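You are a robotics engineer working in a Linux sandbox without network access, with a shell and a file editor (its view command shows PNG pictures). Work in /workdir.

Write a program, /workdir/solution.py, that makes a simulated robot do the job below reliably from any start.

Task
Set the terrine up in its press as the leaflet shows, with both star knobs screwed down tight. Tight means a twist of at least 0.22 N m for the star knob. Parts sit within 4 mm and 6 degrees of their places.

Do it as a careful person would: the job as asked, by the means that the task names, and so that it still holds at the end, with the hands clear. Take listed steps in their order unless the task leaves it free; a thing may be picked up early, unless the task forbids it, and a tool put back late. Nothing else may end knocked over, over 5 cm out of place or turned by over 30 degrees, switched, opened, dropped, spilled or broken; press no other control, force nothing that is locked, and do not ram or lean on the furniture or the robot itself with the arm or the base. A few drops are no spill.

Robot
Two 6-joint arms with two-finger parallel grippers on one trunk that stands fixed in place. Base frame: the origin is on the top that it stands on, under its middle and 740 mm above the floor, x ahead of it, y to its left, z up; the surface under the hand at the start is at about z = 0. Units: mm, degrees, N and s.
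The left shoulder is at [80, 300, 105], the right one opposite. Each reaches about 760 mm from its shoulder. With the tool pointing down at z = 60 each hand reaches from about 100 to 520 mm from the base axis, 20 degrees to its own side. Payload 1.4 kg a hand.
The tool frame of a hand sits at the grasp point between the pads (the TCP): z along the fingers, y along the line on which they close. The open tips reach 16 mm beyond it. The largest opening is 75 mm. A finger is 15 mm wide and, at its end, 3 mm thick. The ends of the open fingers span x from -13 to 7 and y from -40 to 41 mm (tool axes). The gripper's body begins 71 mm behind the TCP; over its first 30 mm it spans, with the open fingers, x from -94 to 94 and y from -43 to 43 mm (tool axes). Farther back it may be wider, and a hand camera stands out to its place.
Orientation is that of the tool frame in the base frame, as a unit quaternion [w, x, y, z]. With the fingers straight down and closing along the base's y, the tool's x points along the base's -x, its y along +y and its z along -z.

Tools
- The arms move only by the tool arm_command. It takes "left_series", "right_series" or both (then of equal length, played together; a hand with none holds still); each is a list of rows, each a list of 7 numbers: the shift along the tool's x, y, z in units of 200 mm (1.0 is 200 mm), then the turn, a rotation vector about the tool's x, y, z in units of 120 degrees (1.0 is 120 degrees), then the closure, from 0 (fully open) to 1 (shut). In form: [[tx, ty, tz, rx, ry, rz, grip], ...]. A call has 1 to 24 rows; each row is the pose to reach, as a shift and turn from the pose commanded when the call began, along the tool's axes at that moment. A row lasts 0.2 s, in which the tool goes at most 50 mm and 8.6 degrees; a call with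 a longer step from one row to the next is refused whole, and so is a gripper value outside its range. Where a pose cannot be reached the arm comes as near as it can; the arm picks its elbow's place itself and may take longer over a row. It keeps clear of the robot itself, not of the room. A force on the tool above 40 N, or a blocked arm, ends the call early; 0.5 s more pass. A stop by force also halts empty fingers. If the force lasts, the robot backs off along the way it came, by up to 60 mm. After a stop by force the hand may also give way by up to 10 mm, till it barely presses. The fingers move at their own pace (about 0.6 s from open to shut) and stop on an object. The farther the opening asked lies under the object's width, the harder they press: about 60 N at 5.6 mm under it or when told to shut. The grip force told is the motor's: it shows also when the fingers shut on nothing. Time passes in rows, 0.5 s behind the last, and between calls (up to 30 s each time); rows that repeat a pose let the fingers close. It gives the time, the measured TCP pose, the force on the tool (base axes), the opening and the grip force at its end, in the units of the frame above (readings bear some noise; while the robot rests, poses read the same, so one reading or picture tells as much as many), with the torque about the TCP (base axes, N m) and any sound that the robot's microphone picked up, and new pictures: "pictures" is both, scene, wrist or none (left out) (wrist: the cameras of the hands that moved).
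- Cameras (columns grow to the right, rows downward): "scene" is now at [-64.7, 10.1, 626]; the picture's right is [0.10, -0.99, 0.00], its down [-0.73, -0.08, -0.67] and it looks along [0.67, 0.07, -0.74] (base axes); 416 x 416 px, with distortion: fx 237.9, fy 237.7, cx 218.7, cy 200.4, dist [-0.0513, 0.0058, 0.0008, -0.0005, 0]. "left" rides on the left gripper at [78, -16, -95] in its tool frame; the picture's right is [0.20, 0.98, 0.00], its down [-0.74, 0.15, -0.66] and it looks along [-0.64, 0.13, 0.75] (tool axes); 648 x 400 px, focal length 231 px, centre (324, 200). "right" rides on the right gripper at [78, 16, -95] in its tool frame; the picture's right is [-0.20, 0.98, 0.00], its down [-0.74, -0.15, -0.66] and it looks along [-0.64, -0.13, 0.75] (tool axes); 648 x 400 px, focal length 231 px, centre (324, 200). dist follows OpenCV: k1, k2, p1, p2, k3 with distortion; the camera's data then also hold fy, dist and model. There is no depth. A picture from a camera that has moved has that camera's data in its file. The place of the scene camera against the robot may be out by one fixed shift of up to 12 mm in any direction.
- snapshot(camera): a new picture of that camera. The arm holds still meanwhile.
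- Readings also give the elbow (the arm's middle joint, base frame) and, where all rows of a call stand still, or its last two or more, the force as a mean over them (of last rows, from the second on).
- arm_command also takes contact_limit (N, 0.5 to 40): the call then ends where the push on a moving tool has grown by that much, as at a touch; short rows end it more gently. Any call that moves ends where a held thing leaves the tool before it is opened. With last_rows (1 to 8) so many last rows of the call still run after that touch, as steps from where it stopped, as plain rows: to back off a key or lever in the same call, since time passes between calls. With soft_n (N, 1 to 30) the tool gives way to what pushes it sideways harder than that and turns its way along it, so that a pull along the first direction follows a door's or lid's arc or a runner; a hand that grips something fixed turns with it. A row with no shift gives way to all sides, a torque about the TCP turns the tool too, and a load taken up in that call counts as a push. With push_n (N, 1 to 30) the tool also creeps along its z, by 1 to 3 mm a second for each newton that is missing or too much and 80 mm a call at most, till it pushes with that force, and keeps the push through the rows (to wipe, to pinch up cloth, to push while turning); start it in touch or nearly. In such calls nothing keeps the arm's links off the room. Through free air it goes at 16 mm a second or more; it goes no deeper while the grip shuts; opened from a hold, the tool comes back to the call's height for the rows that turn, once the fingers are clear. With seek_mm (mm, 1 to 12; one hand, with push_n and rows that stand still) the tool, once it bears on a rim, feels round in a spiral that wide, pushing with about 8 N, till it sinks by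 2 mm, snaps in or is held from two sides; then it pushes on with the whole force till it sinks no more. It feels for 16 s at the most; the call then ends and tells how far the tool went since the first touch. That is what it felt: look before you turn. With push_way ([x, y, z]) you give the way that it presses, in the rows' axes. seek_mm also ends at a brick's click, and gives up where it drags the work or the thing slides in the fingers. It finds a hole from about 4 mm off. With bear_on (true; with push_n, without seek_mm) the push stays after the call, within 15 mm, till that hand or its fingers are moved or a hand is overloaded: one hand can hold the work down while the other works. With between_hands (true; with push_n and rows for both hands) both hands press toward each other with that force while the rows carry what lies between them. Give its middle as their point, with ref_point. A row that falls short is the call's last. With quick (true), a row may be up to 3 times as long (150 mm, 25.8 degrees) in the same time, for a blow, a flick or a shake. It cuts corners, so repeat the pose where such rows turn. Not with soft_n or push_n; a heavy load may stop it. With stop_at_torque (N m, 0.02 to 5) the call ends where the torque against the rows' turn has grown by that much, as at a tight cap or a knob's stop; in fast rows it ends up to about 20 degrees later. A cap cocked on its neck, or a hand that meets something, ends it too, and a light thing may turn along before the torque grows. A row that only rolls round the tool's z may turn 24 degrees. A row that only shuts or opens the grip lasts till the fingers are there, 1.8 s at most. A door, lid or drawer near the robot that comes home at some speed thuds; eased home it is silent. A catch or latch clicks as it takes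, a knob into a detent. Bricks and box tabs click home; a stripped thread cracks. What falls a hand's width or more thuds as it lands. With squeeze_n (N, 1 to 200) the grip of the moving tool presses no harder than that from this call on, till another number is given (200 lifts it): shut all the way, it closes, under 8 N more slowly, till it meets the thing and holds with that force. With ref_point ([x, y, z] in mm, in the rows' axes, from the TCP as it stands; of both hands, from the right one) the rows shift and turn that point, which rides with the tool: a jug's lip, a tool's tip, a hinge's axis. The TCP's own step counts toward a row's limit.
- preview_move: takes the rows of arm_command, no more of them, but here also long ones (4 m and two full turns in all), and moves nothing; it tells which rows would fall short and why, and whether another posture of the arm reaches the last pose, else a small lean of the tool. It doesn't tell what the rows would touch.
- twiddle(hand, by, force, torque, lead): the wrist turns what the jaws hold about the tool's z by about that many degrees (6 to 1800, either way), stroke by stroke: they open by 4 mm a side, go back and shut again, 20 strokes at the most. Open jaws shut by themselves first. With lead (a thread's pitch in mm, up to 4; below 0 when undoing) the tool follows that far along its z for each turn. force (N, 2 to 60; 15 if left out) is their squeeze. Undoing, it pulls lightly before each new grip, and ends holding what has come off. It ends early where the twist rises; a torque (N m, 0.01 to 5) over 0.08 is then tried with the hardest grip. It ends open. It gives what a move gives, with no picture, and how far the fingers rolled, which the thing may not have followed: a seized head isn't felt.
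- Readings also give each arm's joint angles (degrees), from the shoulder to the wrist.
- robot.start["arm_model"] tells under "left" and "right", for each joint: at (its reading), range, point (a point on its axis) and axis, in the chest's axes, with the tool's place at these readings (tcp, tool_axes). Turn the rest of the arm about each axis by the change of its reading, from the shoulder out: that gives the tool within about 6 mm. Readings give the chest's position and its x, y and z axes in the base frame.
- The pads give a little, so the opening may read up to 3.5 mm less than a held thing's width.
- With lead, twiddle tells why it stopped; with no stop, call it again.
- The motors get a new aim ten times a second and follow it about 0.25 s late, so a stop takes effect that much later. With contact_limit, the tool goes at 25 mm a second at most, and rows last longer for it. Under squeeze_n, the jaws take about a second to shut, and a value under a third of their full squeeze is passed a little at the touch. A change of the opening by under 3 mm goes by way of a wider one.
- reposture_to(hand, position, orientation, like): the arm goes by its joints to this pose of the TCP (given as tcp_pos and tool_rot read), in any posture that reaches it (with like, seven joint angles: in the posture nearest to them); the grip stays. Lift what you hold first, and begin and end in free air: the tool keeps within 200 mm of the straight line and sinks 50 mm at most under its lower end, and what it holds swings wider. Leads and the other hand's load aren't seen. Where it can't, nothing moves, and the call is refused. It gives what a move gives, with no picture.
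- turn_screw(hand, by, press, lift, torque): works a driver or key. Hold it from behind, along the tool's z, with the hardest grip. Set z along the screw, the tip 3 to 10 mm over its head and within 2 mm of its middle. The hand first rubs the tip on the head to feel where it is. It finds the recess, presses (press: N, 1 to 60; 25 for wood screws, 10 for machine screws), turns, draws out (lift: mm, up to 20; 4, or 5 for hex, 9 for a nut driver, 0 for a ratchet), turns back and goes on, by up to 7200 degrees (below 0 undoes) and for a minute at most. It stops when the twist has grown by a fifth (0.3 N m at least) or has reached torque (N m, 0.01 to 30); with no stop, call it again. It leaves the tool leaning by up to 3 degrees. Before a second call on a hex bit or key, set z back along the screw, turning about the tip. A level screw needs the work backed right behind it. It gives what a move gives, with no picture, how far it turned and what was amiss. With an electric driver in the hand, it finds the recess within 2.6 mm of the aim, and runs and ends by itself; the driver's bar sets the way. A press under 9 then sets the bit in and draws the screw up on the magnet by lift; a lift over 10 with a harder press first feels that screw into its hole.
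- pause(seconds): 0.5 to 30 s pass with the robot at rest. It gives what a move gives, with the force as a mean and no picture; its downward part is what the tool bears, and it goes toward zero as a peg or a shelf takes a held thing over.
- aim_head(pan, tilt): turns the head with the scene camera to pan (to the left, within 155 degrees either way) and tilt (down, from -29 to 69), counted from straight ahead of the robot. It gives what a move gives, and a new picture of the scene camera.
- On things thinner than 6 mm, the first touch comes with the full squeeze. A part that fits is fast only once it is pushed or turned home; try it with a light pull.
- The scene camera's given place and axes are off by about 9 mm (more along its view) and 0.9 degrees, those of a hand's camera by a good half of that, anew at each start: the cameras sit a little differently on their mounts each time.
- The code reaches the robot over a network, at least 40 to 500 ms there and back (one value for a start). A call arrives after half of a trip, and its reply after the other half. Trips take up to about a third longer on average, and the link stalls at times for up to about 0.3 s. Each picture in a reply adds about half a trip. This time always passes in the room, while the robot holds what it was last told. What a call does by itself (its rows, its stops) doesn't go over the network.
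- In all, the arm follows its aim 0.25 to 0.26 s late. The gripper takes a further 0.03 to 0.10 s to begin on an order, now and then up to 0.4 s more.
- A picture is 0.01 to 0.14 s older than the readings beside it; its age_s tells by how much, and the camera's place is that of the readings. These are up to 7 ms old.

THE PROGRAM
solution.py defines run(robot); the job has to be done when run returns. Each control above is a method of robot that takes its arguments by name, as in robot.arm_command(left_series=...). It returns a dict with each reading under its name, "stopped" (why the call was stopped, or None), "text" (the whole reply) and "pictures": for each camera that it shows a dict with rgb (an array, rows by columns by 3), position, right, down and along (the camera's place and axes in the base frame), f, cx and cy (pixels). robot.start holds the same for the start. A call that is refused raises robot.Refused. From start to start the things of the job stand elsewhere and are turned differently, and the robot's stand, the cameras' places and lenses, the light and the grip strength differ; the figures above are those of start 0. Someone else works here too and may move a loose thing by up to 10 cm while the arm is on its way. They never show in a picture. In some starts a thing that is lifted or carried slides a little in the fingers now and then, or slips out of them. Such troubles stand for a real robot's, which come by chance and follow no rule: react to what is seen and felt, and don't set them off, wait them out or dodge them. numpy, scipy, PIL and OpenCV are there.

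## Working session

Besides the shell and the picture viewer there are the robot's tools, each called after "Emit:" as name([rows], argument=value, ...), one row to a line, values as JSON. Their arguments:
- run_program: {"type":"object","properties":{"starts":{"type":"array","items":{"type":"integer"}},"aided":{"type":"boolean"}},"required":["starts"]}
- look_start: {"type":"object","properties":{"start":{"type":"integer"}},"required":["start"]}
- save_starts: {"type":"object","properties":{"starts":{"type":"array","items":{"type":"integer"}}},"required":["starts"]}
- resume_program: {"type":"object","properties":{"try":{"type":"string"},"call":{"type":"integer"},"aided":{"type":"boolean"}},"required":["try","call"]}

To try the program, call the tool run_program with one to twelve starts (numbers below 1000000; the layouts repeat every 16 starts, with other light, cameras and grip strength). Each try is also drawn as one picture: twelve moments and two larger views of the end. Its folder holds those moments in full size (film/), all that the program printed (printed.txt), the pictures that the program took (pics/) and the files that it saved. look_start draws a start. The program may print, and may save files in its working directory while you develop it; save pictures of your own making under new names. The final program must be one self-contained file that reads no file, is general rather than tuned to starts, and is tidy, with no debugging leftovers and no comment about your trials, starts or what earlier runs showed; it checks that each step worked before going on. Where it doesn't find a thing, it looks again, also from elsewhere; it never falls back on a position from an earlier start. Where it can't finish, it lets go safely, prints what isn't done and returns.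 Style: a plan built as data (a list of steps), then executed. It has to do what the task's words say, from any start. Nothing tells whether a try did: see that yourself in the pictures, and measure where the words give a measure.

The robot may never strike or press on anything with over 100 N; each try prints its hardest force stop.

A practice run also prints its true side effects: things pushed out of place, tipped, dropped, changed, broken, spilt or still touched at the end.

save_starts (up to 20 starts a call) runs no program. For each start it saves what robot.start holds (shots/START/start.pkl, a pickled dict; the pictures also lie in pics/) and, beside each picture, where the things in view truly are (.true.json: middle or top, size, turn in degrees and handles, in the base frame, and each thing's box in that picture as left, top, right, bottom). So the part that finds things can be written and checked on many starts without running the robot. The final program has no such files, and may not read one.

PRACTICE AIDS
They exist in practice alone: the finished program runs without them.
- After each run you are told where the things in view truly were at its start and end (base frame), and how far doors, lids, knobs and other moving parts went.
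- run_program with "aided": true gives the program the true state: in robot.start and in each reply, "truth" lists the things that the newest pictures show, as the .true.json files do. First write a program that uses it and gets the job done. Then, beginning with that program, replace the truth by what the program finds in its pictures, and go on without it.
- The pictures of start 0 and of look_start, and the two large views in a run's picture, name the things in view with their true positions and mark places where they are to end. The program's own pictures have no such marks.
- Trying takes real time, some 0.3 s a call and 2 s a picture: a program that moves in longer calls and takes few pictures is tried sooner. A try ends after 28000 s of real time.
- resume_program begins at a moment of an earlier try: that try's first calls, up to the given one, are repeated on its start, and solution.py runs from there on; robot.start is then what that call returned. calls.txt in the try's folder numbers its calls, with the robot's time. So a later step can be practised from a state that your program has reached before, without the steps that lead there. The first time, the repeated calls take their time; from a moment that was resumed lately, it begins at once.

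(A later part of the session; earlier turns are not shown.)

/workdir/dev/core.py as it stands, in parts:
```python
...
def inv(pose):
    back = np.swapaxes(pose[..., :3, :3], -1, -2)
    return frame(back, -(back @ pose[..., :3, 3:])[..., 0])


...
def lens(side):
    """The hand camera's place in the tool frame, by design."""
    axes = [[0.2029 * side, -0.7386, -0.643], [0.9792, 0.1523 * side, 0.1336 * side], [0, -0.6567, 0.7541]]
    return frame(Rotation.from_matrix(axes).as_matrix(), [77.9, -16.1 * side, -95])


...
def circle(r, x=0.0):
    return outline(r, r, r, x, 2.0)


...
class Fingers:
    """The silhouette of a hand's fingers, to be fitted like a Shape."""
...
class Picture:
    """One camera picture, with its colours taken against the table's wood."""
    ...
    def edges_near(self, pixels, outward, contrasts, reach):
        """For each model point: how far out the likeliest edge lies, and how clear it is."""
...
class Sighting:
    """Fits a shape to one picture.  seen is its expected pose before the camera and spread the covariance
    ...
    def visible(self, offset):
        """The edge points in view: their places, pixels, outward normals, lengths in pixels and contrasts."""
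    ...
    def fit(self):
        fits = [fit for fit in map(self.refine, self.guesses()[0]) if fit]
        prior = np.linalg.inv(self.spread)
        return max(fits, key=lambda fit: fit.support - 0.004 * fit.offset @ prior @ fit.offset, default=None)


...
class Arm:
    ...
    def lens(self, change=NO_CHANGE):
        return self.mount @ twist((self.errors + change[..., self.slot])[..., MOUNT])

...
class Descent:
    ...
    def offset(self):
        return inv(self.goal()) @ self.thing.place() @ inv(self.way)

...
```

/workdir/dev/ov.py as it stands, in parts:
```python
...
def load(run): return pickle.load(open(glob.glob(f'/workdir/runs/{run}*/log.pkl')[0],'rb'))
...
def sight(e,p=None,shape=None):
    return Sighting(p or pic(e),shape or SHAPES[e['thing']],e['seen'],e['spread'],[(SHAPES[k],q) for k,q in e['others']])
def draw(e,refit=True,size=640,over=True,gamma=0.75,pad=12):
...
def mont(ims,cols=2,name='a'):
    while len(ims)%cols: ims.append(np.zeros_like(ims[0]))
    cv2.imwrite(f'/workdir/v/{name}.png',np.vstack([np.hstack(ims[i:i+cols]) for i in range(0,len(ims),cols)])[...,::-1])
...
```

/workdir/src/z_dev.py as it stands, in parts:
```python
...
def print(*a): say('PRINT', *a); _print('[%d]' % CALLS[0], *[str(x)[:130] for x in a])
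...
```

```bash
cd /workdir; grep -n "CHOOSE plate" runs/018_start55/say.txt | head; awk '/CHOOSE plate/{f=1} f{print; n++} n>75{exit}' runs/018_start55/say.txt | cut -c1-230
```

```text
89:[67] CHOOSE plate 20.29 ('right', (0, 0, 20, 90), array([-23.5, -23.5, -87.8])) 0.1s
221:[198] CHOOSE plate 20.96 ('right', (0, 0, 20, 90), array([-23.5, -23.5, -87.8])) 0.1s
234:[218] CHOOSE plate 20.99 ('right', (0, 0, 20, 90), array([-23.5, -23.5, -87.8])) 0.1s
362:[336] CHOOSE plate 22.69 ('right', (0, 0, 20, 90), array([-23.5, -23.5, -87.8])) 0.1s
490:[457] CHOOSE plate 25.76 ('right', (0, 0, 20, 90), array([-28.2, -28.2, -86.8])) 0.1s
615:[575] CHOOSE plate 25.21 ('left', (0, 0, 20, 90), array([-23.5, -23.5, -87.8])) 0.1s
660:[620] CHOOSE plate 20.92 ('left', (0, 0, 20, 90), array([-18.8, -18.8, -88.6])) 0.1s
705:[664] CHOOSE plate 26.38 ('left', (0, 0, 20, 90), array([-23.5, -23.5, -87.8])) 0.1s
732:[691] CHOOSE plate 34.87 ('left', (0, 0, 20, 90), array([-23.5, -23.5, -87.8])) 0.1s
769:[727] CHOOSE plate 33.15 ('right', (0, 0, 20, 90), array([-32.9, -32.9, -85.6])) 0.1s
[67] CHOOSE plate 20.29 ('right', (0, 0, 20, 90), array([-23.5, -23.5, -87.8])) 0.1s
[73]    obs right fingers* OK s0.88 l752 [-13.2   1.4  10.   -0.4   0.3  -0.2] at [ 374.7 -153.9  175.8]
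[74]    obs right press OK s0.68 l640 [-1.2 -7.   1.3 -1.9  0.4  1.4] wide s0.74 at [461.2  26.7  66.8] err [ 3.2  5.7 -0.2] yaw 0.6 tilt 0
[76]    obs right press OK s0.42 l814 [ 1.7  0.7 -1.9 -0.1 -0.8 -0.2] wide s0.58 [ 3.9 -2.4  0.9 -0.2 -0.6 -3.8] at [463.3  28.1  66.8] err [ 5.3  7.1 -0.2] yaw -3.1 tilt 0
[78]    obs right press OK s0.48 l769 [-0.5 -3.6  0.5 -0.1  1.1  0.5] wide s0.49 at [464.4  28.8  66.8] err [ 6.4  7.8 -0.2] yaw -2.4 tilt 0
[80]    obs right press OK s0.59 l800 [-2.6 -1.7  1.7 -0.2 -0.1 -0.4] wide s0.59 at [464.5  27.8  66.8] err [ 6.5  6.8 -0.2] yaw -2.5 tilt 0
[82]    obs right plate OK s0.62 l949 [-0.7 -6.1  4.5  0.7 -0.6 -0.7] wide s0.63 at [ 454.1 -222.1   18. ] err [5.1 1.9 0. ] yaw 0.0 tilt 0
[84]    obs right plate OK s0.63 l955 [-3.  -1.6  0.8  0.5 -0.3  0.1] wide s0.64 at [ 453.2 -222.2   18. ] err [4.2 1.8 0. ] yaw -0.1 tilt 0
[89]    obs right plate* OK s0.55 l993 [ 0.5 -1.9  1.6  1.  -0.8 -0.4] wide s0.61 at [ 449.9 -221.9   42.3] err [1.9 3.1 3.3] yaw -0.2 tilt 0
[91]    obs right press none s0.35 l978 [ 0.7  4.6 -3.6  0.1  0.2  0.4] wide s0.34 at [470.8  26.4  66.8] err [12.8  5.4 -0.2] yaw -2.2 tilt 0
[91]    obs right mould OK s0.69 l337 [ 3.8 -3.6 -5.2 -0.5 -0.7  0. ] wide s0.69 at [469.7  23.3  44.9] err [11.7  3.3 -0.1] yaw -2.8 tilt 0
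[91]    obs right plate* OK s0.46 l997 [ 0.1 -0.9  0.1 -0.4 -0.1 -0.1] wide s0.46 at [471.9  26.9 110.9] err [ 0.9 10.9 10.9] yaw -0.7 tilt 2
[92]       mv insert.settle.glide [ 3.1 -2.4 26.7 -0.8 -1.1 -0.1] F [-0.2, -1.8, -0.7] w 35.5
[93]       mv insert.settle.glide [ 2.7 -2.  25.9 -0.6 -0.8  0.1] F [-3.1, -3.1, -1.5] w 35.5
[94]    obs right press none s0.33 l1009 [ 2.6  2.7 -1.1 -0.   0.1  0.4] wide s0.35 at [470.4  24.4  66.8] err [12.4  3.4 -0.2] yaw -2.4 tilt 0
[94]    obs right mould OK s0.69 l328 [ 1.6 -1.1 -1.3 -0.2 -0.2 -0.1] wide s0.69 at [469.5  22.9  44.8] err [11.5  2.9 -0.2] yaw -2.8 tilt 0
[94]    obs right plate* OK s0.48 l999 [ 0.  -0.6  0.2 -0.3 -0.  -0.1] wide s0.52 at [472.4  27.5 105.1] err [ 0.4 10.5 11.1] yaw -0.8 tilt 1
[95]       mv insert.settle.glide [ 4.4 -3.3 27.3 -1.1 -1.2  0.1] F [4.5, 4.1, 4.0] w 35.5
[96]       mv insert.settle.glide [ 2.9 -3.5 24.9 -0.9 -1.2 -0.3] F [-2.1, -3.1, 2.2] w 35.5
[97]       mv insert.settle.glide [ 4.4 -2.1 24.4 -0.8 -1.2 -0.1] F [-0.8, -1.6, 4.6] w 35.5
[98]       mv insert.settle.glide [ 2.5 -3.2 23.7 -0.8 -1.2 -0.3] F [-4.0, -3.3, 1.7] w 35.5
[99]       mv insert.settle.glide [ 4.1 -1.7 24.  -0.6 -0.8 -0.1] F [-3.7, -4.0, 1.3] w 35.5
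[100]       mv insert.sinks.glide [ 1.9 -5.1 24.9 -2.1 -1.7 -0.2] F [-1.3, -1.2, 0.1] w 35.5
[102]       mv insert.sinks.wiggle [ 4.  -5.9 24.4 -1.8 -1.6 -0.4] F [4.2, 4.9, 4.8] w 35.5
[103]       mv place.insert.glide [ 3.6 -6.1 26.7 -2.  -1.7 -0.2] F [-3.4, -2.5, -4.0] w 35.5
[103]    ASIDE [-0.3 -0.5  0.   0.   0.   0.2]
[104]       mv insert.settle.glide [ 2.4 -1.4 25.1 -0.3 -0.7  0.4] F [1.1, 1.2, 0.0] w 35.5
[105]       mv insert.settle.glide [ 1.3 -1.5 24.5 -0.2 -0.6  0. ] F [-4.4, -3.5, -1.0] w 35.5
[106]    obs right press none s0.34 l1022 [-0.   1.6 -2.3 -0.1  0.   0.1] wide s0.36 at [470.2  24.   66.8] err [12.2  3.  -0.2] yaw -2.4 tilt 0
[106]    obs right mould OK s0.69 l327 [ 2.2 -1.6 -0.9 -0.2 -0.1 -0.2] wide s0.70 at [469.2  22.3  44.8] err [11.2  2.3 -0.2] yaw -2.9 tilt 0
[106]    obs right plate* OK s0.49 l1000 [-0.1 -0.1  0.1  0.   0.  -0. ] wide s0.52 at [472.2  26.4 103.2] err [1.2 8.4 9.2] yaw -0.8 tilt 1
[107]       mv insert.settle.glide [ 3.6 -3.3 25.6 -1.1 -1.3  0.2] F [-2.1, -2.5, -2.1] w 35.5
[108]       mv insert.settle.glide [ 1.8 -2.7 25.3 -0.9 -0.9  0.2] F [-0.8, -0.6, 0.5] w 35.5
[109]       mv insert.settle.glide [ 1.7 -2.3 24.6 -0.7 -0.8  0. ] F [-1.6, -2.1, 1.0] w 35.5
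[110]       mv insert.settle.glide [ 2.1 -1.9 23.7 -0.4 -0.7  0.1] F [-3.6, -2.4, 3.0] w 35.5
[111]       mv insert.settle.glide [ 2.1 -2.6 24.1 -0.5 -0.7  0. ] F [-1.2, -1.8, 4.9] w 35.5
[112]       mv insert.sinks.glide [ 3.7 -4.9 24.3 -2.2 -1.6  0.2] F [-2.2, -1.2, 1.2] w 35.5
[114]       mv insert.sinks.wiggle [ 4.5 -5.9 24.2 -1.8 -1.5 -0.1] F [3.6, 5.0, 3.8] w 35.5
[115]       mv place.insert.glide [ 4.9 -6.9 25.4 -2.2 -1.7  0.2] F [3.6, 5.5, 2.0] w 35.5
[115]    ASIDE [-0.3 -0.5  0.   0.   0.   0.2]
[116]       mv insert.settle.glide [ 1.9 -1.2 24.8 -0.4 -0.7  0. ] F [-4.2, -2.4, -0.4] w 35.5
[117]       mv insert.settle.glide [ 2.7 -2.3 25.2 -0.2 -0.7  0.1] F [3.4, 3.8, 4.4] w 35.5
[118]    obs right press none s0.34 l1012 [-0.9  0.2 -3.1 -0.   0.3 -0.3] wide s0.34 at [469.9  23.4  66.8] err [11.9  2.4 -0.2] yaw -2.5 tilt 0
[118]    obs right mould OK s0.69 l370 [ 1.3 -0.3  0.1 -0.1 -0.1 -0.1] wide s0.68 at [469.   22.1  44.8] err [10.   2.1 -0.2] yaw -3.0 tilt 0
[118]    obs right plate* OK s0.49 l1001 [-0.1 -0.  -0.   0.1  0.1 -0. ] wide s0.52 at [471.8  26.8 102.7] err [0.8 8.8 8.7] yaw -0.8 tilt 1
[119]       mv insert.settle.glide [ 3.8 -3.2 25.2 -1.  -1.2  0.2] F [-0.3, 0.0, -0.1] w 35.5
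[120]       mv insert.settle.glide [ 3.9 -3.4 23.9 -0.8 -1.1  0.3] F [2.1, 2.8, 4.8] w 35.2
[121]       mv insert.settle.glide [ 3.7 -3.2 23.  -0.8 -1.2  0.2] F [-2.3, -1.3, 2.3] w 35.2
[122]       mv insert.settle.glide [ 3.2 -3.  23.2 -0.6 -1.   0. ] F [-5.2, -4.6, -0.1] w 35.2
[123]       mv insert.settle.glide [ 3.1 -2.6 22.8 -0.6 -1.   0.1] F [-4.3, -4.3, -0.9] w 35.2
[124]       mv insert.sinks.glide [ 3.4 -5.4 23.8 -2.1 -1.5  0.2] F [3.8, 4.3, 4.4] w 35.2
[126]       mv insert.sinks.wiggle [ 4.2 -6.5 24.1 -2.1 -1.5 -0.1] F [3.5, 4.5, 4.5] w 35.2
[127]       mv place.insert.glide [ 3.1 -6.3 24.8 -2.3 -1.6  0.3] F [-2.7, -2.1, -3.0] w 35.2
[127]    ASIDE [-0.3 -0.5  0.   0.   0.   0.2]
[128]       mv insert.settle.glide [ 1.6 -2.3 25.  -0.6 -0.7 -0. ] F [0.5, 0.2, -0.1] w 35.2
[129]       mv insert.settle.glide [ 1.3 -2.4 24.9 -0.4 -0.5  0.2] F [-2.2, -0.2, 0.2] w 35.2
[130]    obs right press none s0.36 l1005 [-0.4  0.4 -3.2 -0.1  0.3 -0.3] wide s0.34 at [469.8  23.3  66.8] err [11.8  2.3 -0.2] yaw -2.5 tilt 0
[130]    obs right mould OK s0.69 l319 [ 1.3 -0.1 -0.3 -0.1 -0.1 -0.1] wide s0.69 at [469.   21.9  44.8] err [10.   2.9 -0.2] yaw -3.0 tilt 0
[130]    obs right plate* OK s0.47 l1001 [-0.1 -0.1 -0.  -0.1  0.  -0. ] wide s0.52 at [471.4  25.2 102.8] err [0.4 8.2 8.8] yaw -0.8 tilt 1
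[131]       mv insert.settle.glide [ 3.1 -3.2 24.8 -1.  -1.1  0.2] F [-3.8, -4.1, -2.7] w 35.2
[132]       mv insert.settle.glide [ 3.  -3.6 24.  -0.9 -1.1  0.2] F [2.3, 2.9, 4.5] w 35.2
[133]       mv insert.settle.glide [ 3.3 -2.4 23.6 -0.7 -1.1 -0. ] F [-1.9, -1.2, 2.1] w 35.2
[134]       mv insert.settle.glide [ 2.6 -2.6 23.4 -0.5 -0.8 -0. ] F [-4.1, -5.0, -0.1] w 35.2
[135]       mv insert.settle.glide [ 2.9 -2.6 23.9 -0.6 -0.9 -0. ] F [0.8, 2.3, 4.9] w 35.2
[136]       mv insert.sinks.glide [ 3.2 -5.3 24.5 -2.1 -1.9  0.2] F [0.7, 1.4, 1.1] w 35.2
[138]       mv insert.sinks.wiggle [ 4.1 -6.2 24.3 -2.  -1.5  0.2] F [4.3, 4.9, 3.7] w 35.2
[139]       mv place.insert.glide [ 3.7 -6.6 25.1 -2.2 -1.6  0.2] F [1.4, 1.7, 0.5] w 35.2
[139]    ASIDE [-0.3 -0.5  0.   0.   0.   0.2]
[140]       mv insert.settle.glide [ 1.1 -1.2 24.7 -0.2 -0.6  0.1] F [-5.2, -5.2, -3.2] w 35.2
[141]       mv insert.settle.glide [ 1.5 -0.7 24.4 -0.2 -0.5  0.2] F [-3.7, -3.3, 0.0] w 35.2
[142]    obs right press none s0.35 l1003 [ 0.2  0.5 -3.6 -0.1  0.3 -0.3] wide s0.36 at [469.8  23.1  66.8] err [11.8  2.1 -0.2] yaw -2.5 tilt 0
[142]    obs right mould OK s0.70 l332 [ 0.3 -0.8  0.  -0.1 -0.   0. ] wide s0.66 at [468.9  21.9  44.8] err [ 8.9  2.9 -0.2] yaw -3.0 tilt 0
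[142]    obs right plate* OK s0.48 l1001 [-0.1  0.1 -0.1  0.1  0.  -0. ] wide s0.52 at [470.7  24.3 102. ] err [0.7 8.3 8. ] yaw -0.9 tilt 1
[143]       mv insert.settle.glide [ 5.4 -5.7 23.9 -1.1 -1.3  0.2] F [3.0, 3.2, 5.9] w 35.2
[144]       mv insert.settle.glide [ 5.2 -4.1 24.  -1.4 -1.3  0.2] F [2.1, 3.3, 2.8] w 35.2
[145]       mv insert.settle.glide [ 1.1 -1.5 24.2 -0.5 -0.6  0.1] F [-1.3, -2.2, 0.0] w 35.2
```

```bash
cd /workdir/dev; OLD=1 python3 ov.py 018_start55 plate 78 79 80 81 82 83 84 85 86 87 88 89 90 91 92 93 94 95 96 97 98 99 100
```

```text
(no output)
```

View /workdir/v/a.png

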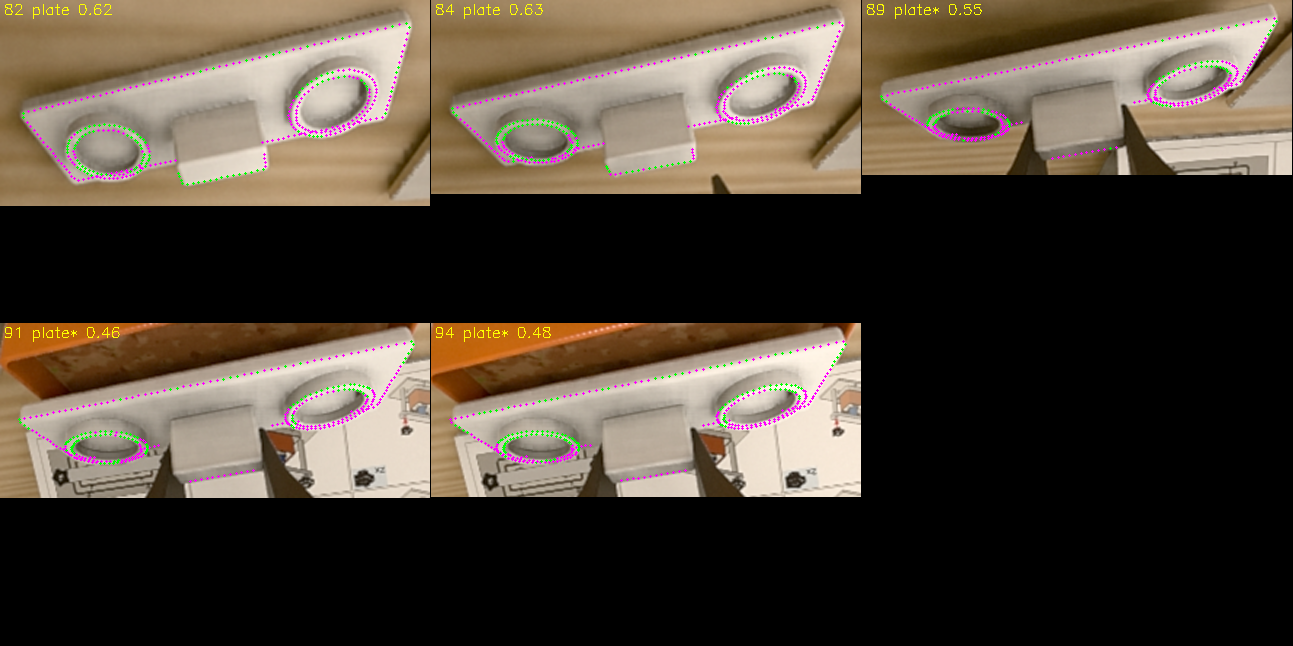

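```bash
cd /workdir/dev; O=b OLD=1 python3 ov.py 018_start55 press 74 76 78 80
```

```text
(no output)
```

View /workdir/v/b.png

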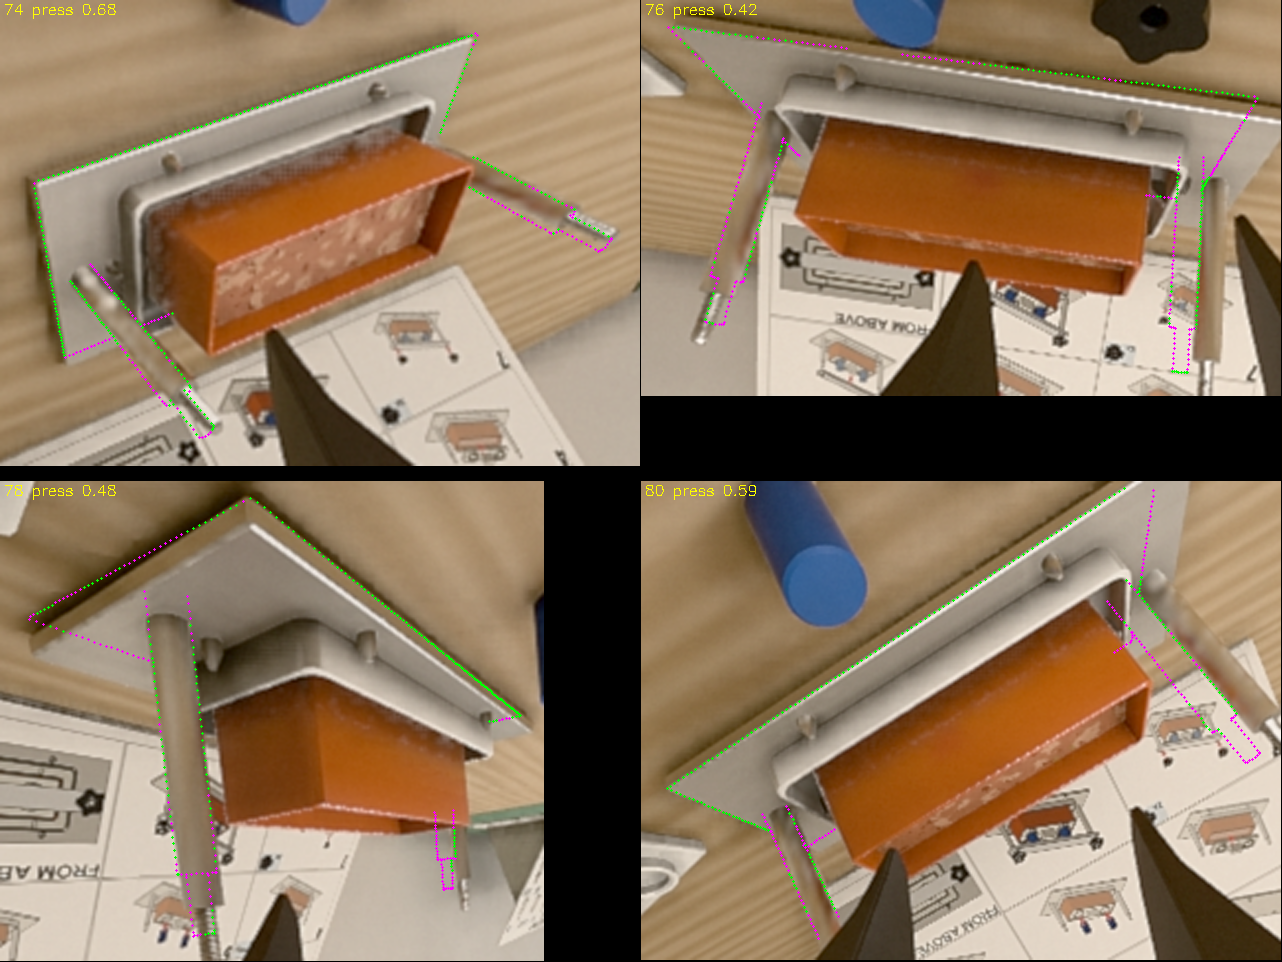

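```bash
cd /workdir; for r in runs/01[4-8]_*; do grep -A5 "fingers\*" $r/say.txt | grep -E "fingers|press" | awk -v r=$r '/fingers/{if(s)print s; match($0,/\[ *-?[0-9.]+ +-?[0-9.]+ +-?[0-9.]+ +-?[0-9.]+ +-?[0-9.]+ +-?[0-9.]+ *\]/); s=r" "$3" "$6" "substr($0,RSTART,RLENGTH); next} {s=s" "$6} END{print s}'; done | cut -c6-140
```

```text
014_start0 left s0.93 [ 4.2 -3.   1.7 -0.1 -0.1  0.1] s0.79 s0.87 s0.74 s0.86 entry=10)
014_start0 right s0.92 [ 0.3  2.4  1.4 -0.1 -0.1  0.1] s0.95 s0.74 s0.83 s0.82
014_start14 left s0.94 [-0.9  1.5  0.9  0.3 -0.2 -0.3] s0.84 s0.82 s0.74 s0.83 entry=10)
014_start2 left s0.93 [-3.   0.3  6.9 -0.1 -0.2 -0.3] s0.71 s0.74 s0.73 s0.68 entry=10)
014_start2 right s0.90 [ 4.5 -1.9 -2.8  0.8 -0.3 -0.3] s0.84 s0.71 s0.75 s0.90
014_start9 left s0.89 [-8.7 -1.2  0.9 -0.1 -0.3 -0.3] s0.61 s0.66 s0.62 s0.65 entry=10)
014_start9 right s0.93 [ 2.  -4.5 -2.5  0.2 -0.3  0.5] s0.86 s0.82 s0.73 s0.78
015_start16 left s0.90 [ 0.9 -9.5 -6.5  0.3 -0.7 -0.2] s0.77 s0.64 s0.62 s0.72
015_start16 right s0.94 [ 2.4 -4.2  5.3 -0.4  0.3  0. ] s0.88 s0.71 s0.73 s0.77
015_start17 right s0.91 [-4.7 -0.8  3.1  0.2 -0.2  0.5] s0.77 s0.72 s0.68 s0.67
015_start17 left s0.93 [ 0.2  0.8 -5.1 -0.2 -0.4 -0.1] s0.60 s0.64 s0.75 s0.68
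015_start19 left s0.92 [-9.2 -6.  -1.6  0.1 -0.1  0.1] s0.76 s0.80 s0.77 s0.79
015_start19 right s0.92 [ 6.8  7.6 -2.2  0.2  0.1 -0.2] s0.80 s0.85 s0.83 s0.79
015_start20 right s0.96 [-0.5 -0.4  2.8  0.2 -0.6 -0.1] s0.80 s0.72 s0.75 s0.72
015_start20 left s0.96 [-7.1 -0.4  5.6  0.6 -0.6 -0.2] s0.65 s0.74 s0.73 s0.67
015_start21 right s0.86 [-7.3  8.9 12.9 -0.6 -0.2 -0.6] s0.97 s0.83 s0.75 s0.90
015_start21 left s0.93 [-9.8  6.7  8.  -0.2 -1.1 -0.3] s0.71 s0.75 s0.74 s0.70
015_start22 left s0.93 [-1.4  3.2 -0.5 -0.6  0.1  0.6] s0.71 s0.75 s0.55 s0.68
015_start23 left s0.93 [-1.   1.5  8.   0.2  0.2  0.2] s0.66 s0.66 s0.67 s0.50
015_start23 right s0.93 [ 0.9  3.3  5.8  0.6 -0.4 -0. ] s0.76 s0.73 s0.74 s0.71
015_start24 left s0.93 [-1.2  0.   1.6  0.1 -0.1 -0.2] s0.75 s0.67 s0.69 s0.73
015_start24 right s0.93 [-6.8 -2.  -0.3 -0.5 -0.3  0.3] s0.80 s0.81 s0.71 s0.66
015_start26 right s0.91 [  3.1   8.9 -12.7  -0.1  -0.2   0.1] s0.96 s0.72 s0.74 s0.78
015_start26 left s0.94 [-7.3 -1.   5.3 -0.  -0.4 -0.4] s0.66 s0.71 s0.80 s0.88
015_start27 right s0.93 [ 3.5  2.3  3.4 -0.1 -0.2  0.4] s0.86 s0.77 s0.92 s0.88
015_start27 left s0.96 [-2.4  3.8  4.3  0.2 -0.3 -0.4] s0.56 s0.65 s0.62 s0.69
015_start29 right s0.94 [ 7.   0.3 -3.6 -0.1 -0.2  0.6] s0.83 s0.71 s0.82 s0.72
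015_start29 left s0.92 [ 3.5 -0.1 -1.3 -0.  -0.4  0.4] s0.70 s0.81 s0.80 s0.71
015_start31 right s0.93 [-4.3 -0.8 -4.3 -0.3 -0.1 -0.1] s0.72 s0.67 s0.79 s0.72
015_start31 left s0.93 [-2.3  0.9  1.4 -0.3 -0.2 -0.4] s0.70 s0.69 s0.75 s0.76












018_start48 left s0.95 [ 1.4 -1.1  2.7  0.4  0.1  0.1] s0.63 s0.65 s0.60 s0.85
018_start48 right s0.93 [-3.4  1.5  7.  -0.1 -0.3  0.2] s0.83 s0.72 s0.86 s0.81
018_start49 right s0.96 [-0.7  2.1  4.8 -0.2 -0.2  0.1] s0.80 s0.81 s0.73 s0.82
018_start49 left s0.90 [-7.7 -0.2  2.2 -0.2 -0.6 -0.4] s0.71 s0.64 s0.76 s0.77
018_start50 left s0.90 [-1.4  1.2 -3.3  0.2 -0.9 -0.2] s0.59 s0.69 s0.69 s0.65
018_start50 right s0.92 [-5.2 -3.4  6.6 -0.6 -0.7 -0.3] s0.82 s0.81 s0.76 s0.73
018_start51 left s0.91 [-0.6  8.6  0.2 -0.3 -0.5 -0.1] s0.80 s0.77 s0.80 s0.71
018_start51 right s0.91 [ 1.8  5.  -8.3  0.1 -0.7  0.4] s0.82 s0.86 s0.82 s0.87
018_start52 right s0.91 [-10.5  -2.8   0.   -0.4  -0.5   0.4] s0.82 s0.71 s0.65 s0.76
018_start52 left s0.91 [-3.8 -1.  -2.8 -0.2 -0.1 -0.1] s0.66 s0.71 s0.74 s0.66
018_start53 right s0.86 [-8.7  3.7  3.8 -0.6 -0.1  0. ] s0.83 s0.75 s0.72 s0.71
018_start53 left s0.92 [-3.1  1.6  5.9 -0.1 -0.1 -0.1] s0.66 s0.58 s0.62 s0.69
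018_start54 left s0.89 [-5.1 -0.5 -4.3 -0.1 -0.4 -0.4] s0.61 s0.53 s0.66 s0.62
018_start54 right s0.91 [-3.4 -2.1  2.1  0.1 -0.8 -0.1] s0.78 s0.84 s0.80 s0.80
018_start55 left s0.92 [ 1.5  2.1  4.1  0.  -0.3 -0.2] s0.66 s0.90 s0.71 s0.68
018_start55 right s0.88 [-13.2   1.4  10.   -0.4   0.3  -0.2] s0.68 s0.42 s0.48 s0.59
018_start56 left s0.91 [-15.3   3.   17.9   0.2  -0.6  -0.3] s0.70 s0.87 s0.77 s0.63
018_start56 right s0.91 [ 1.1  3.3 -1.   0.   0.   0.2] s0.85 s0.87 s0.72 s0.82
018_start57 left s0.88 [-5.4 -0.   1.5 -0.4 -0.4 -0.1] s0.64 s0.70 s0.78 s0.65
018_start57 right s0.97 [-1.1  3.7  4.1 -0.1 -0.2 -0.2] s0.88 s0.78 s0.81 s0.77
018_start58 right s0.96 [-5.7 -7.5  4.3  0.2 -0.5  0.5] s0.86 s0.68 s0.87 s0.87
018_start58 left s0.93 [ 2.7  2.8  3.   0.4 -0.2 -0. ] s0.67 s0.76 s0.74 s0.87
018_start59 right s0.90 [-3.5  0.6 -1.5 -0.4 -0.7  0.2] s0.83 s0.66 s0.72 s0.76
018_start59 left s0.90 [-2.6 -1.3 -3.   0.3 -0.4 -0.3] s0.63 s0.69 s0.72 s0.56
```

```bash
cd /workdir/dev; cat > /tmp/f.py <<'E'
from ov import *
L=load('018_start55')
W=[e for e in L if e['kind']=='wrist' and e['n'] in (73,74)]
print([(e['n'],e['h']) for e in W])
e=W[0];p=Picture(e['data'],e['wood']);side=-1
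F=Fingers(side,74.9)
seen=inv(lens(side))
S=Sighting(p,F,seen,np.diag(np.array([6,6,6,.5,.5,.5])**2))
f=S.fit();print(f.offset,f.support)
pts,px,out,ln,c=S.visible(f.offset)
im=cv2.resize((255*(e['data']['rgb']/255.)**0.6).astype(np.uint8),None,fx=2,fy=2,interpolation=cv2.INTER_CUBIC)
m,cl=p.edges_near(px,out,c,2)
for q,w in zip(px,cl): cv2.circle(im,tuple(map(int,(q*2+0.5).round())),1,(0,255,0) if w>0.4 else (255,0,255),-1)
cv2.imwrite('/workdir/v/a.png',im[...,::-1])
print({k:v for k,v in e['data'].items() if k!='rgb'})
E
PYTHONPATH=. python3 /tmp/f.py
```

```text
Traceback (most recent call last):
  File "/tmp/f.py", line 1, in <module>
    from ov import *
  File "/workdir/dev/ov.py", line 3, in <module>
    from core import *
  File "/workdir/dev/core.py", line 12, in <module>
    import cv2
ModuleNotFoundError: No module named 'cv2'
```

View /workdir/v/a.png

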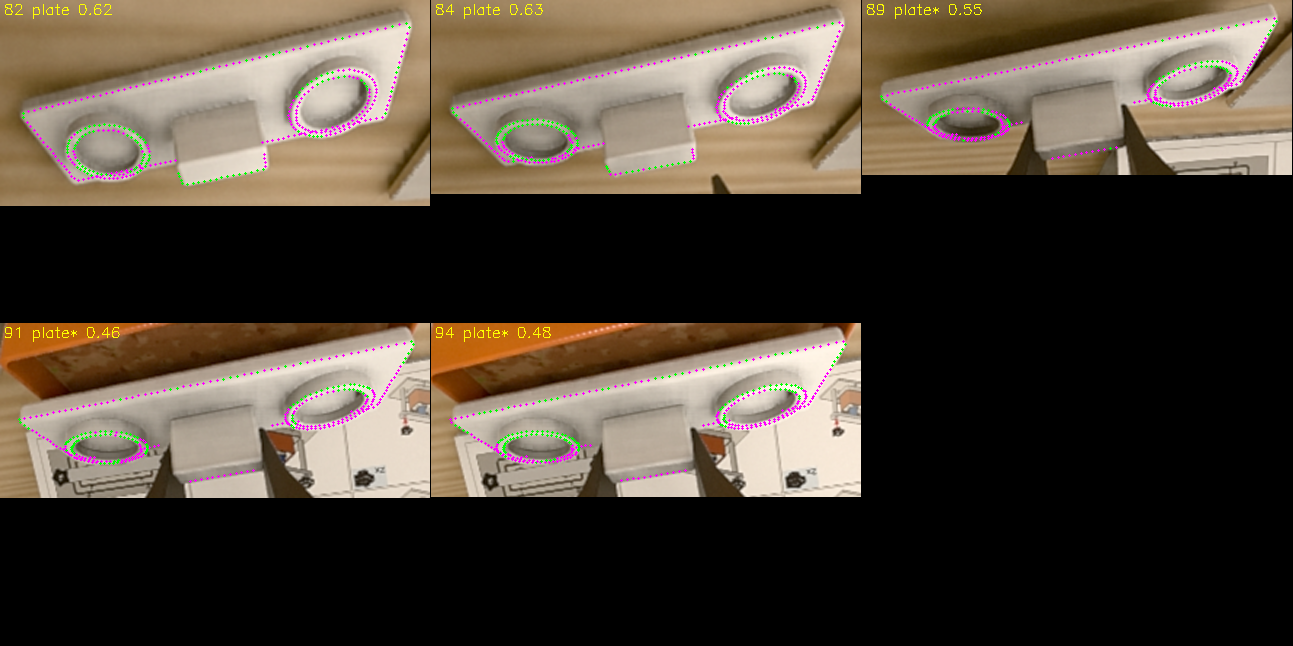

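```bash
cd /workdir/dev; PYTHONPATH=.:$PYTHONPATH python3 /tmp/f.py; echo 'PYTHONPATH=/workdir/dev:$PYTHONPATH OPENBLAS_NUM_THREADS=1 exec python3 "$@"' > /workdir/py; chmod +x /workdir/py
```

```text
[(73, 'right'), (74, 'right')]
[-11.52   1.88   8.11  -0.37   0.29  -0.24] 0.8841357745887877
{'position': array([ 281.4, -185.9,  243.6]), 'right': array([0.03, 0.89, 0.45]), 'down': array([ 0.62, -0.37,  0.69]), 'along': array([ 0.79,  0.25, -0.56]), 'f': 231.4, 'cx': 324.0, 'cy': 200.0, 'age_s': 0.023}
```

View /workdir/v/a.png

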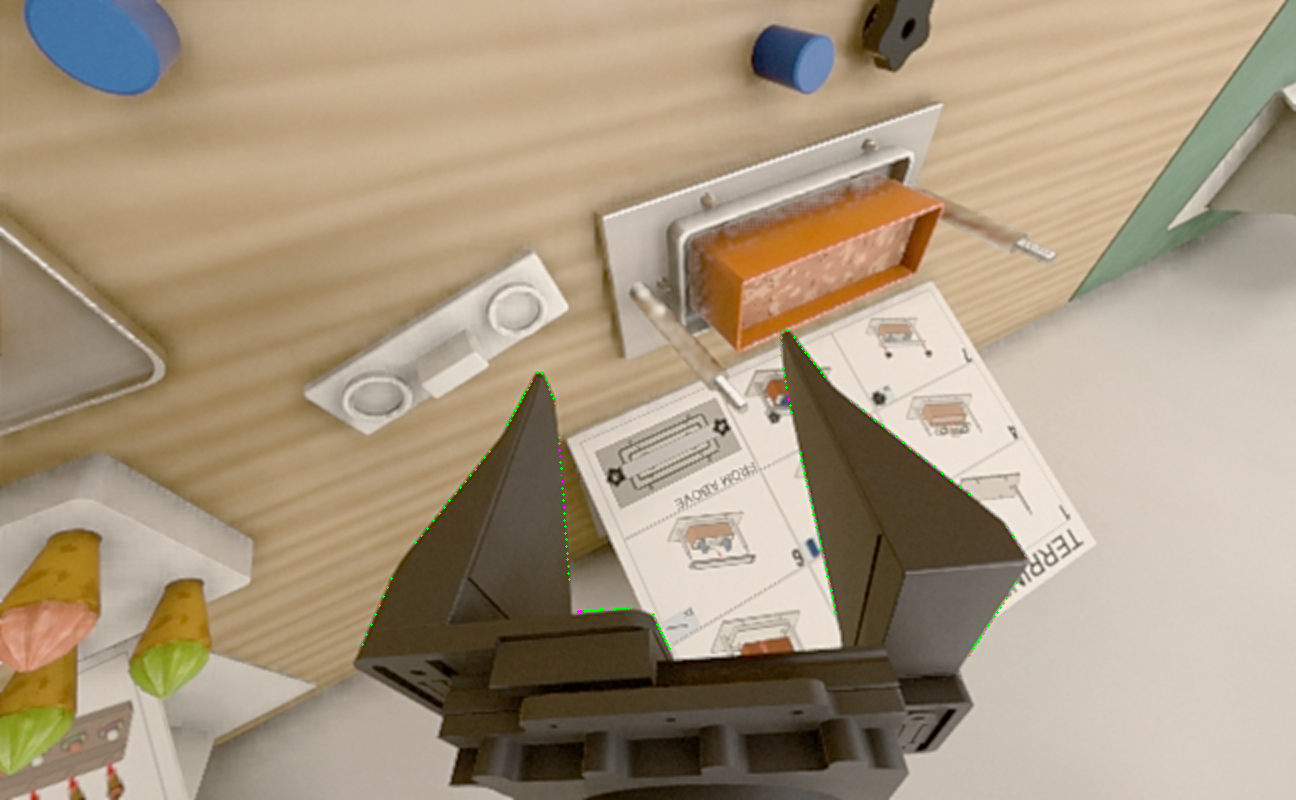

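```bash
cd /workdir/dev; cat > /tmp/f.py <<'E'
from ov import *
L=load('018_start55')
E=[e for e in L if e['kind']=='obs' and e['thing']=='press' and e['n'] in (74,76,78,80)]
ims=[]
for e in E:
    print(e['n'],'sd',np.sqrt(np.diag(e['spread'])), 'old',e['fit'][0],e['fit'][2])
    for scale in (1,2,3):
      for rep in range(3):
        S=sight(e);S.spread=S.spread*scale**2+(np.diag(np.array([5,5,5,1.5,1.5,1.5])**2) if e['n']>74 else 0)
        f=S.fit();print('   ',scale,f.offset,'%.2f'%f.support,'chi2 %.1f'%(f.offset@np.linalg.inv(e['spread'])@f.offset))
    e=dict(e,fit=tuple(f));ims.append(draw(e,refit=False))
mont(ims)
E
/workdir/py /tmp/f.py
```

```text
74 sd [16.05 20.41 16.02  3.03  2.22  2.34] old [-1.17 -7.    1.31 -1.95  0.36  1.41] 0.6773793696146522
    1 [-1.67 -6.49  2.04 -1.88  0.53  1.32] 0.68 chi2 0.8
    1 [-3.43 -6.26  6.04 -4.14  1.58  0.7 ] 0.73 chi2 11.2
    1 [-3.39 -6.31  5.98 -4.15  1.57  0.71] 0.73 chi2 11.3
    2 [-3.16 -6.97  5.65 -4.57  1.44  0.7 ] 0.74 chi2 15.2
    2 [-3.27 -6.84  5.83 -4.57  1.46  0.68] 0.74 chi2 15.4
    2 [-3.32 -6.79  5.86 -4.57  1.47  0.68] 0.74 chi2 15.4
    3 [-1.84 -8.68  3.85 -5.14  0.93  0.92] 0.72 chi2 21.7
    3 [-0.83 -9.11  1.32 -4.77 -0.36  1.76] 0.67 chi2 20.8
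    3 [-3.35 -6.84  5.91 -4.67  1.45  0.67] 0.74 chi2 16.5
76 sd [3.56 3.08 4.6  0.59 0.71 0.37] old [ 1.71  0.73 -1.86 -0.14 -0.78 -0.25] 0.41800357425834
    1 [20.29 -5.41  1.78 -1.75 -2.96 -0.59] 0.66 chi2 69.8
    1 [20.26 -5.37  0.11 -0.24 -2.15 -1.69] 0.62 chi2 142.9
    1 [ 3.37 -3.91  2.53 -2.03 -1.93 -1.91] 0.61 chi2 51.1
    2 [14.37 10.48 13.94 -3.26 -2.39 -1.34] 0.75 chi2 71.6
    2 [14.36 10.53 13.93 -3.22 -2.39 -1.33] 0.75 chi2 70.6
    2 [14.37 10.45 13.94 -3.29 -2.39 -1.34] 0.75 chi2 71.8
    3 [14.36 10.45 13.96 -3.3  -2.4  -1.34] 0.75 chi2 71.7
    3 [14.37 10.43 13.96 -3.31 -2.39 -1.34] 0.75 chi2 72.0
    3 [14.37 10.43 13.96 -3.31 -2.39 -1.34] 0.75 chi2 72.0
78 sd [2.39 2.84 3.13 0.58 0.37 0.49] old [-0.54 -3.61  0.51 -0.07  1.1   0.5 ] 0.48260500808096984
    1 [-4.15  2.57 14.64 -2.76  0.33  2.01] 0.66 chi2 90.7
    1 [-4.9   4.32  7.6  -2.01  0.84  2.45] 0.65 chi2 74.9
    1 [-4.36  2.71 15.01 -2.84  0.22  1.91] 0.73 chi2 92.1
    2 [-4.45  2.63 15.1  -2.92  0.23  1.85] 0.72 chi2 92.9
    2 [-4.47  2.83 15.17 -2.89  0.21  1.91] 0.73 chi2 94.4
    2 [-4.34  2.7  15.03 -2.86  0.21  1.91] 0.72 chi2 92.0
    3 [-4.54  3.08 15.32 -2.89  0.17  1.97] 0.72 chi2 97.3
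    3 [-4.45  2.93 15.23 -2.89  0.18  1.95] 0.73 chi2 95.4
    3 [-4.78  3.25 15.46 -2.88  0.2   1.94] 0.73 chi2 100.6
80 sd [2.32 1.96 2.32 0.39 0.41 0.33] old [-2.62 -1.69  1.68 -0.25 -0.08 -0.36] 0.5857732452176035
    1 [-2.84 -2.03  2.08 -0.82 -0.42  0.  ] 0.59 chi2 14.9
    1 [-2.84 -1.95  2.1  -0.79 -0.41 -0.01] 0.60 chi2 14.2
    1 [11.13 -1.36  7.1  -4.44 -2.71  2.14] 0.66 chi2 290.4
    2 [ 5.9   9.18 16.29 -2.27 -1.1   0.57] 0.65 chi2 239.3
    2 [ 4.94 10.04 16.16 -3.25 -1.69  1.02] 0.69 chi2 328.1
    2 [ 5.37 10.04 16.52 -3.15 -1.39  0.32] 0.66 chi2 329.2
    3 [13.81 -5.9   3.34 -4.68 -2.96  2.37] 0.65 chi2 379.5
    3 [ 4.72  9.99 16.02 -3.36 -1.83  1.38] 0.79 chi2 340.4
    3 [ 4.69 10.   16.06 -3.4  -1.85  1.4 ] 0.79 chi2 344.7
```

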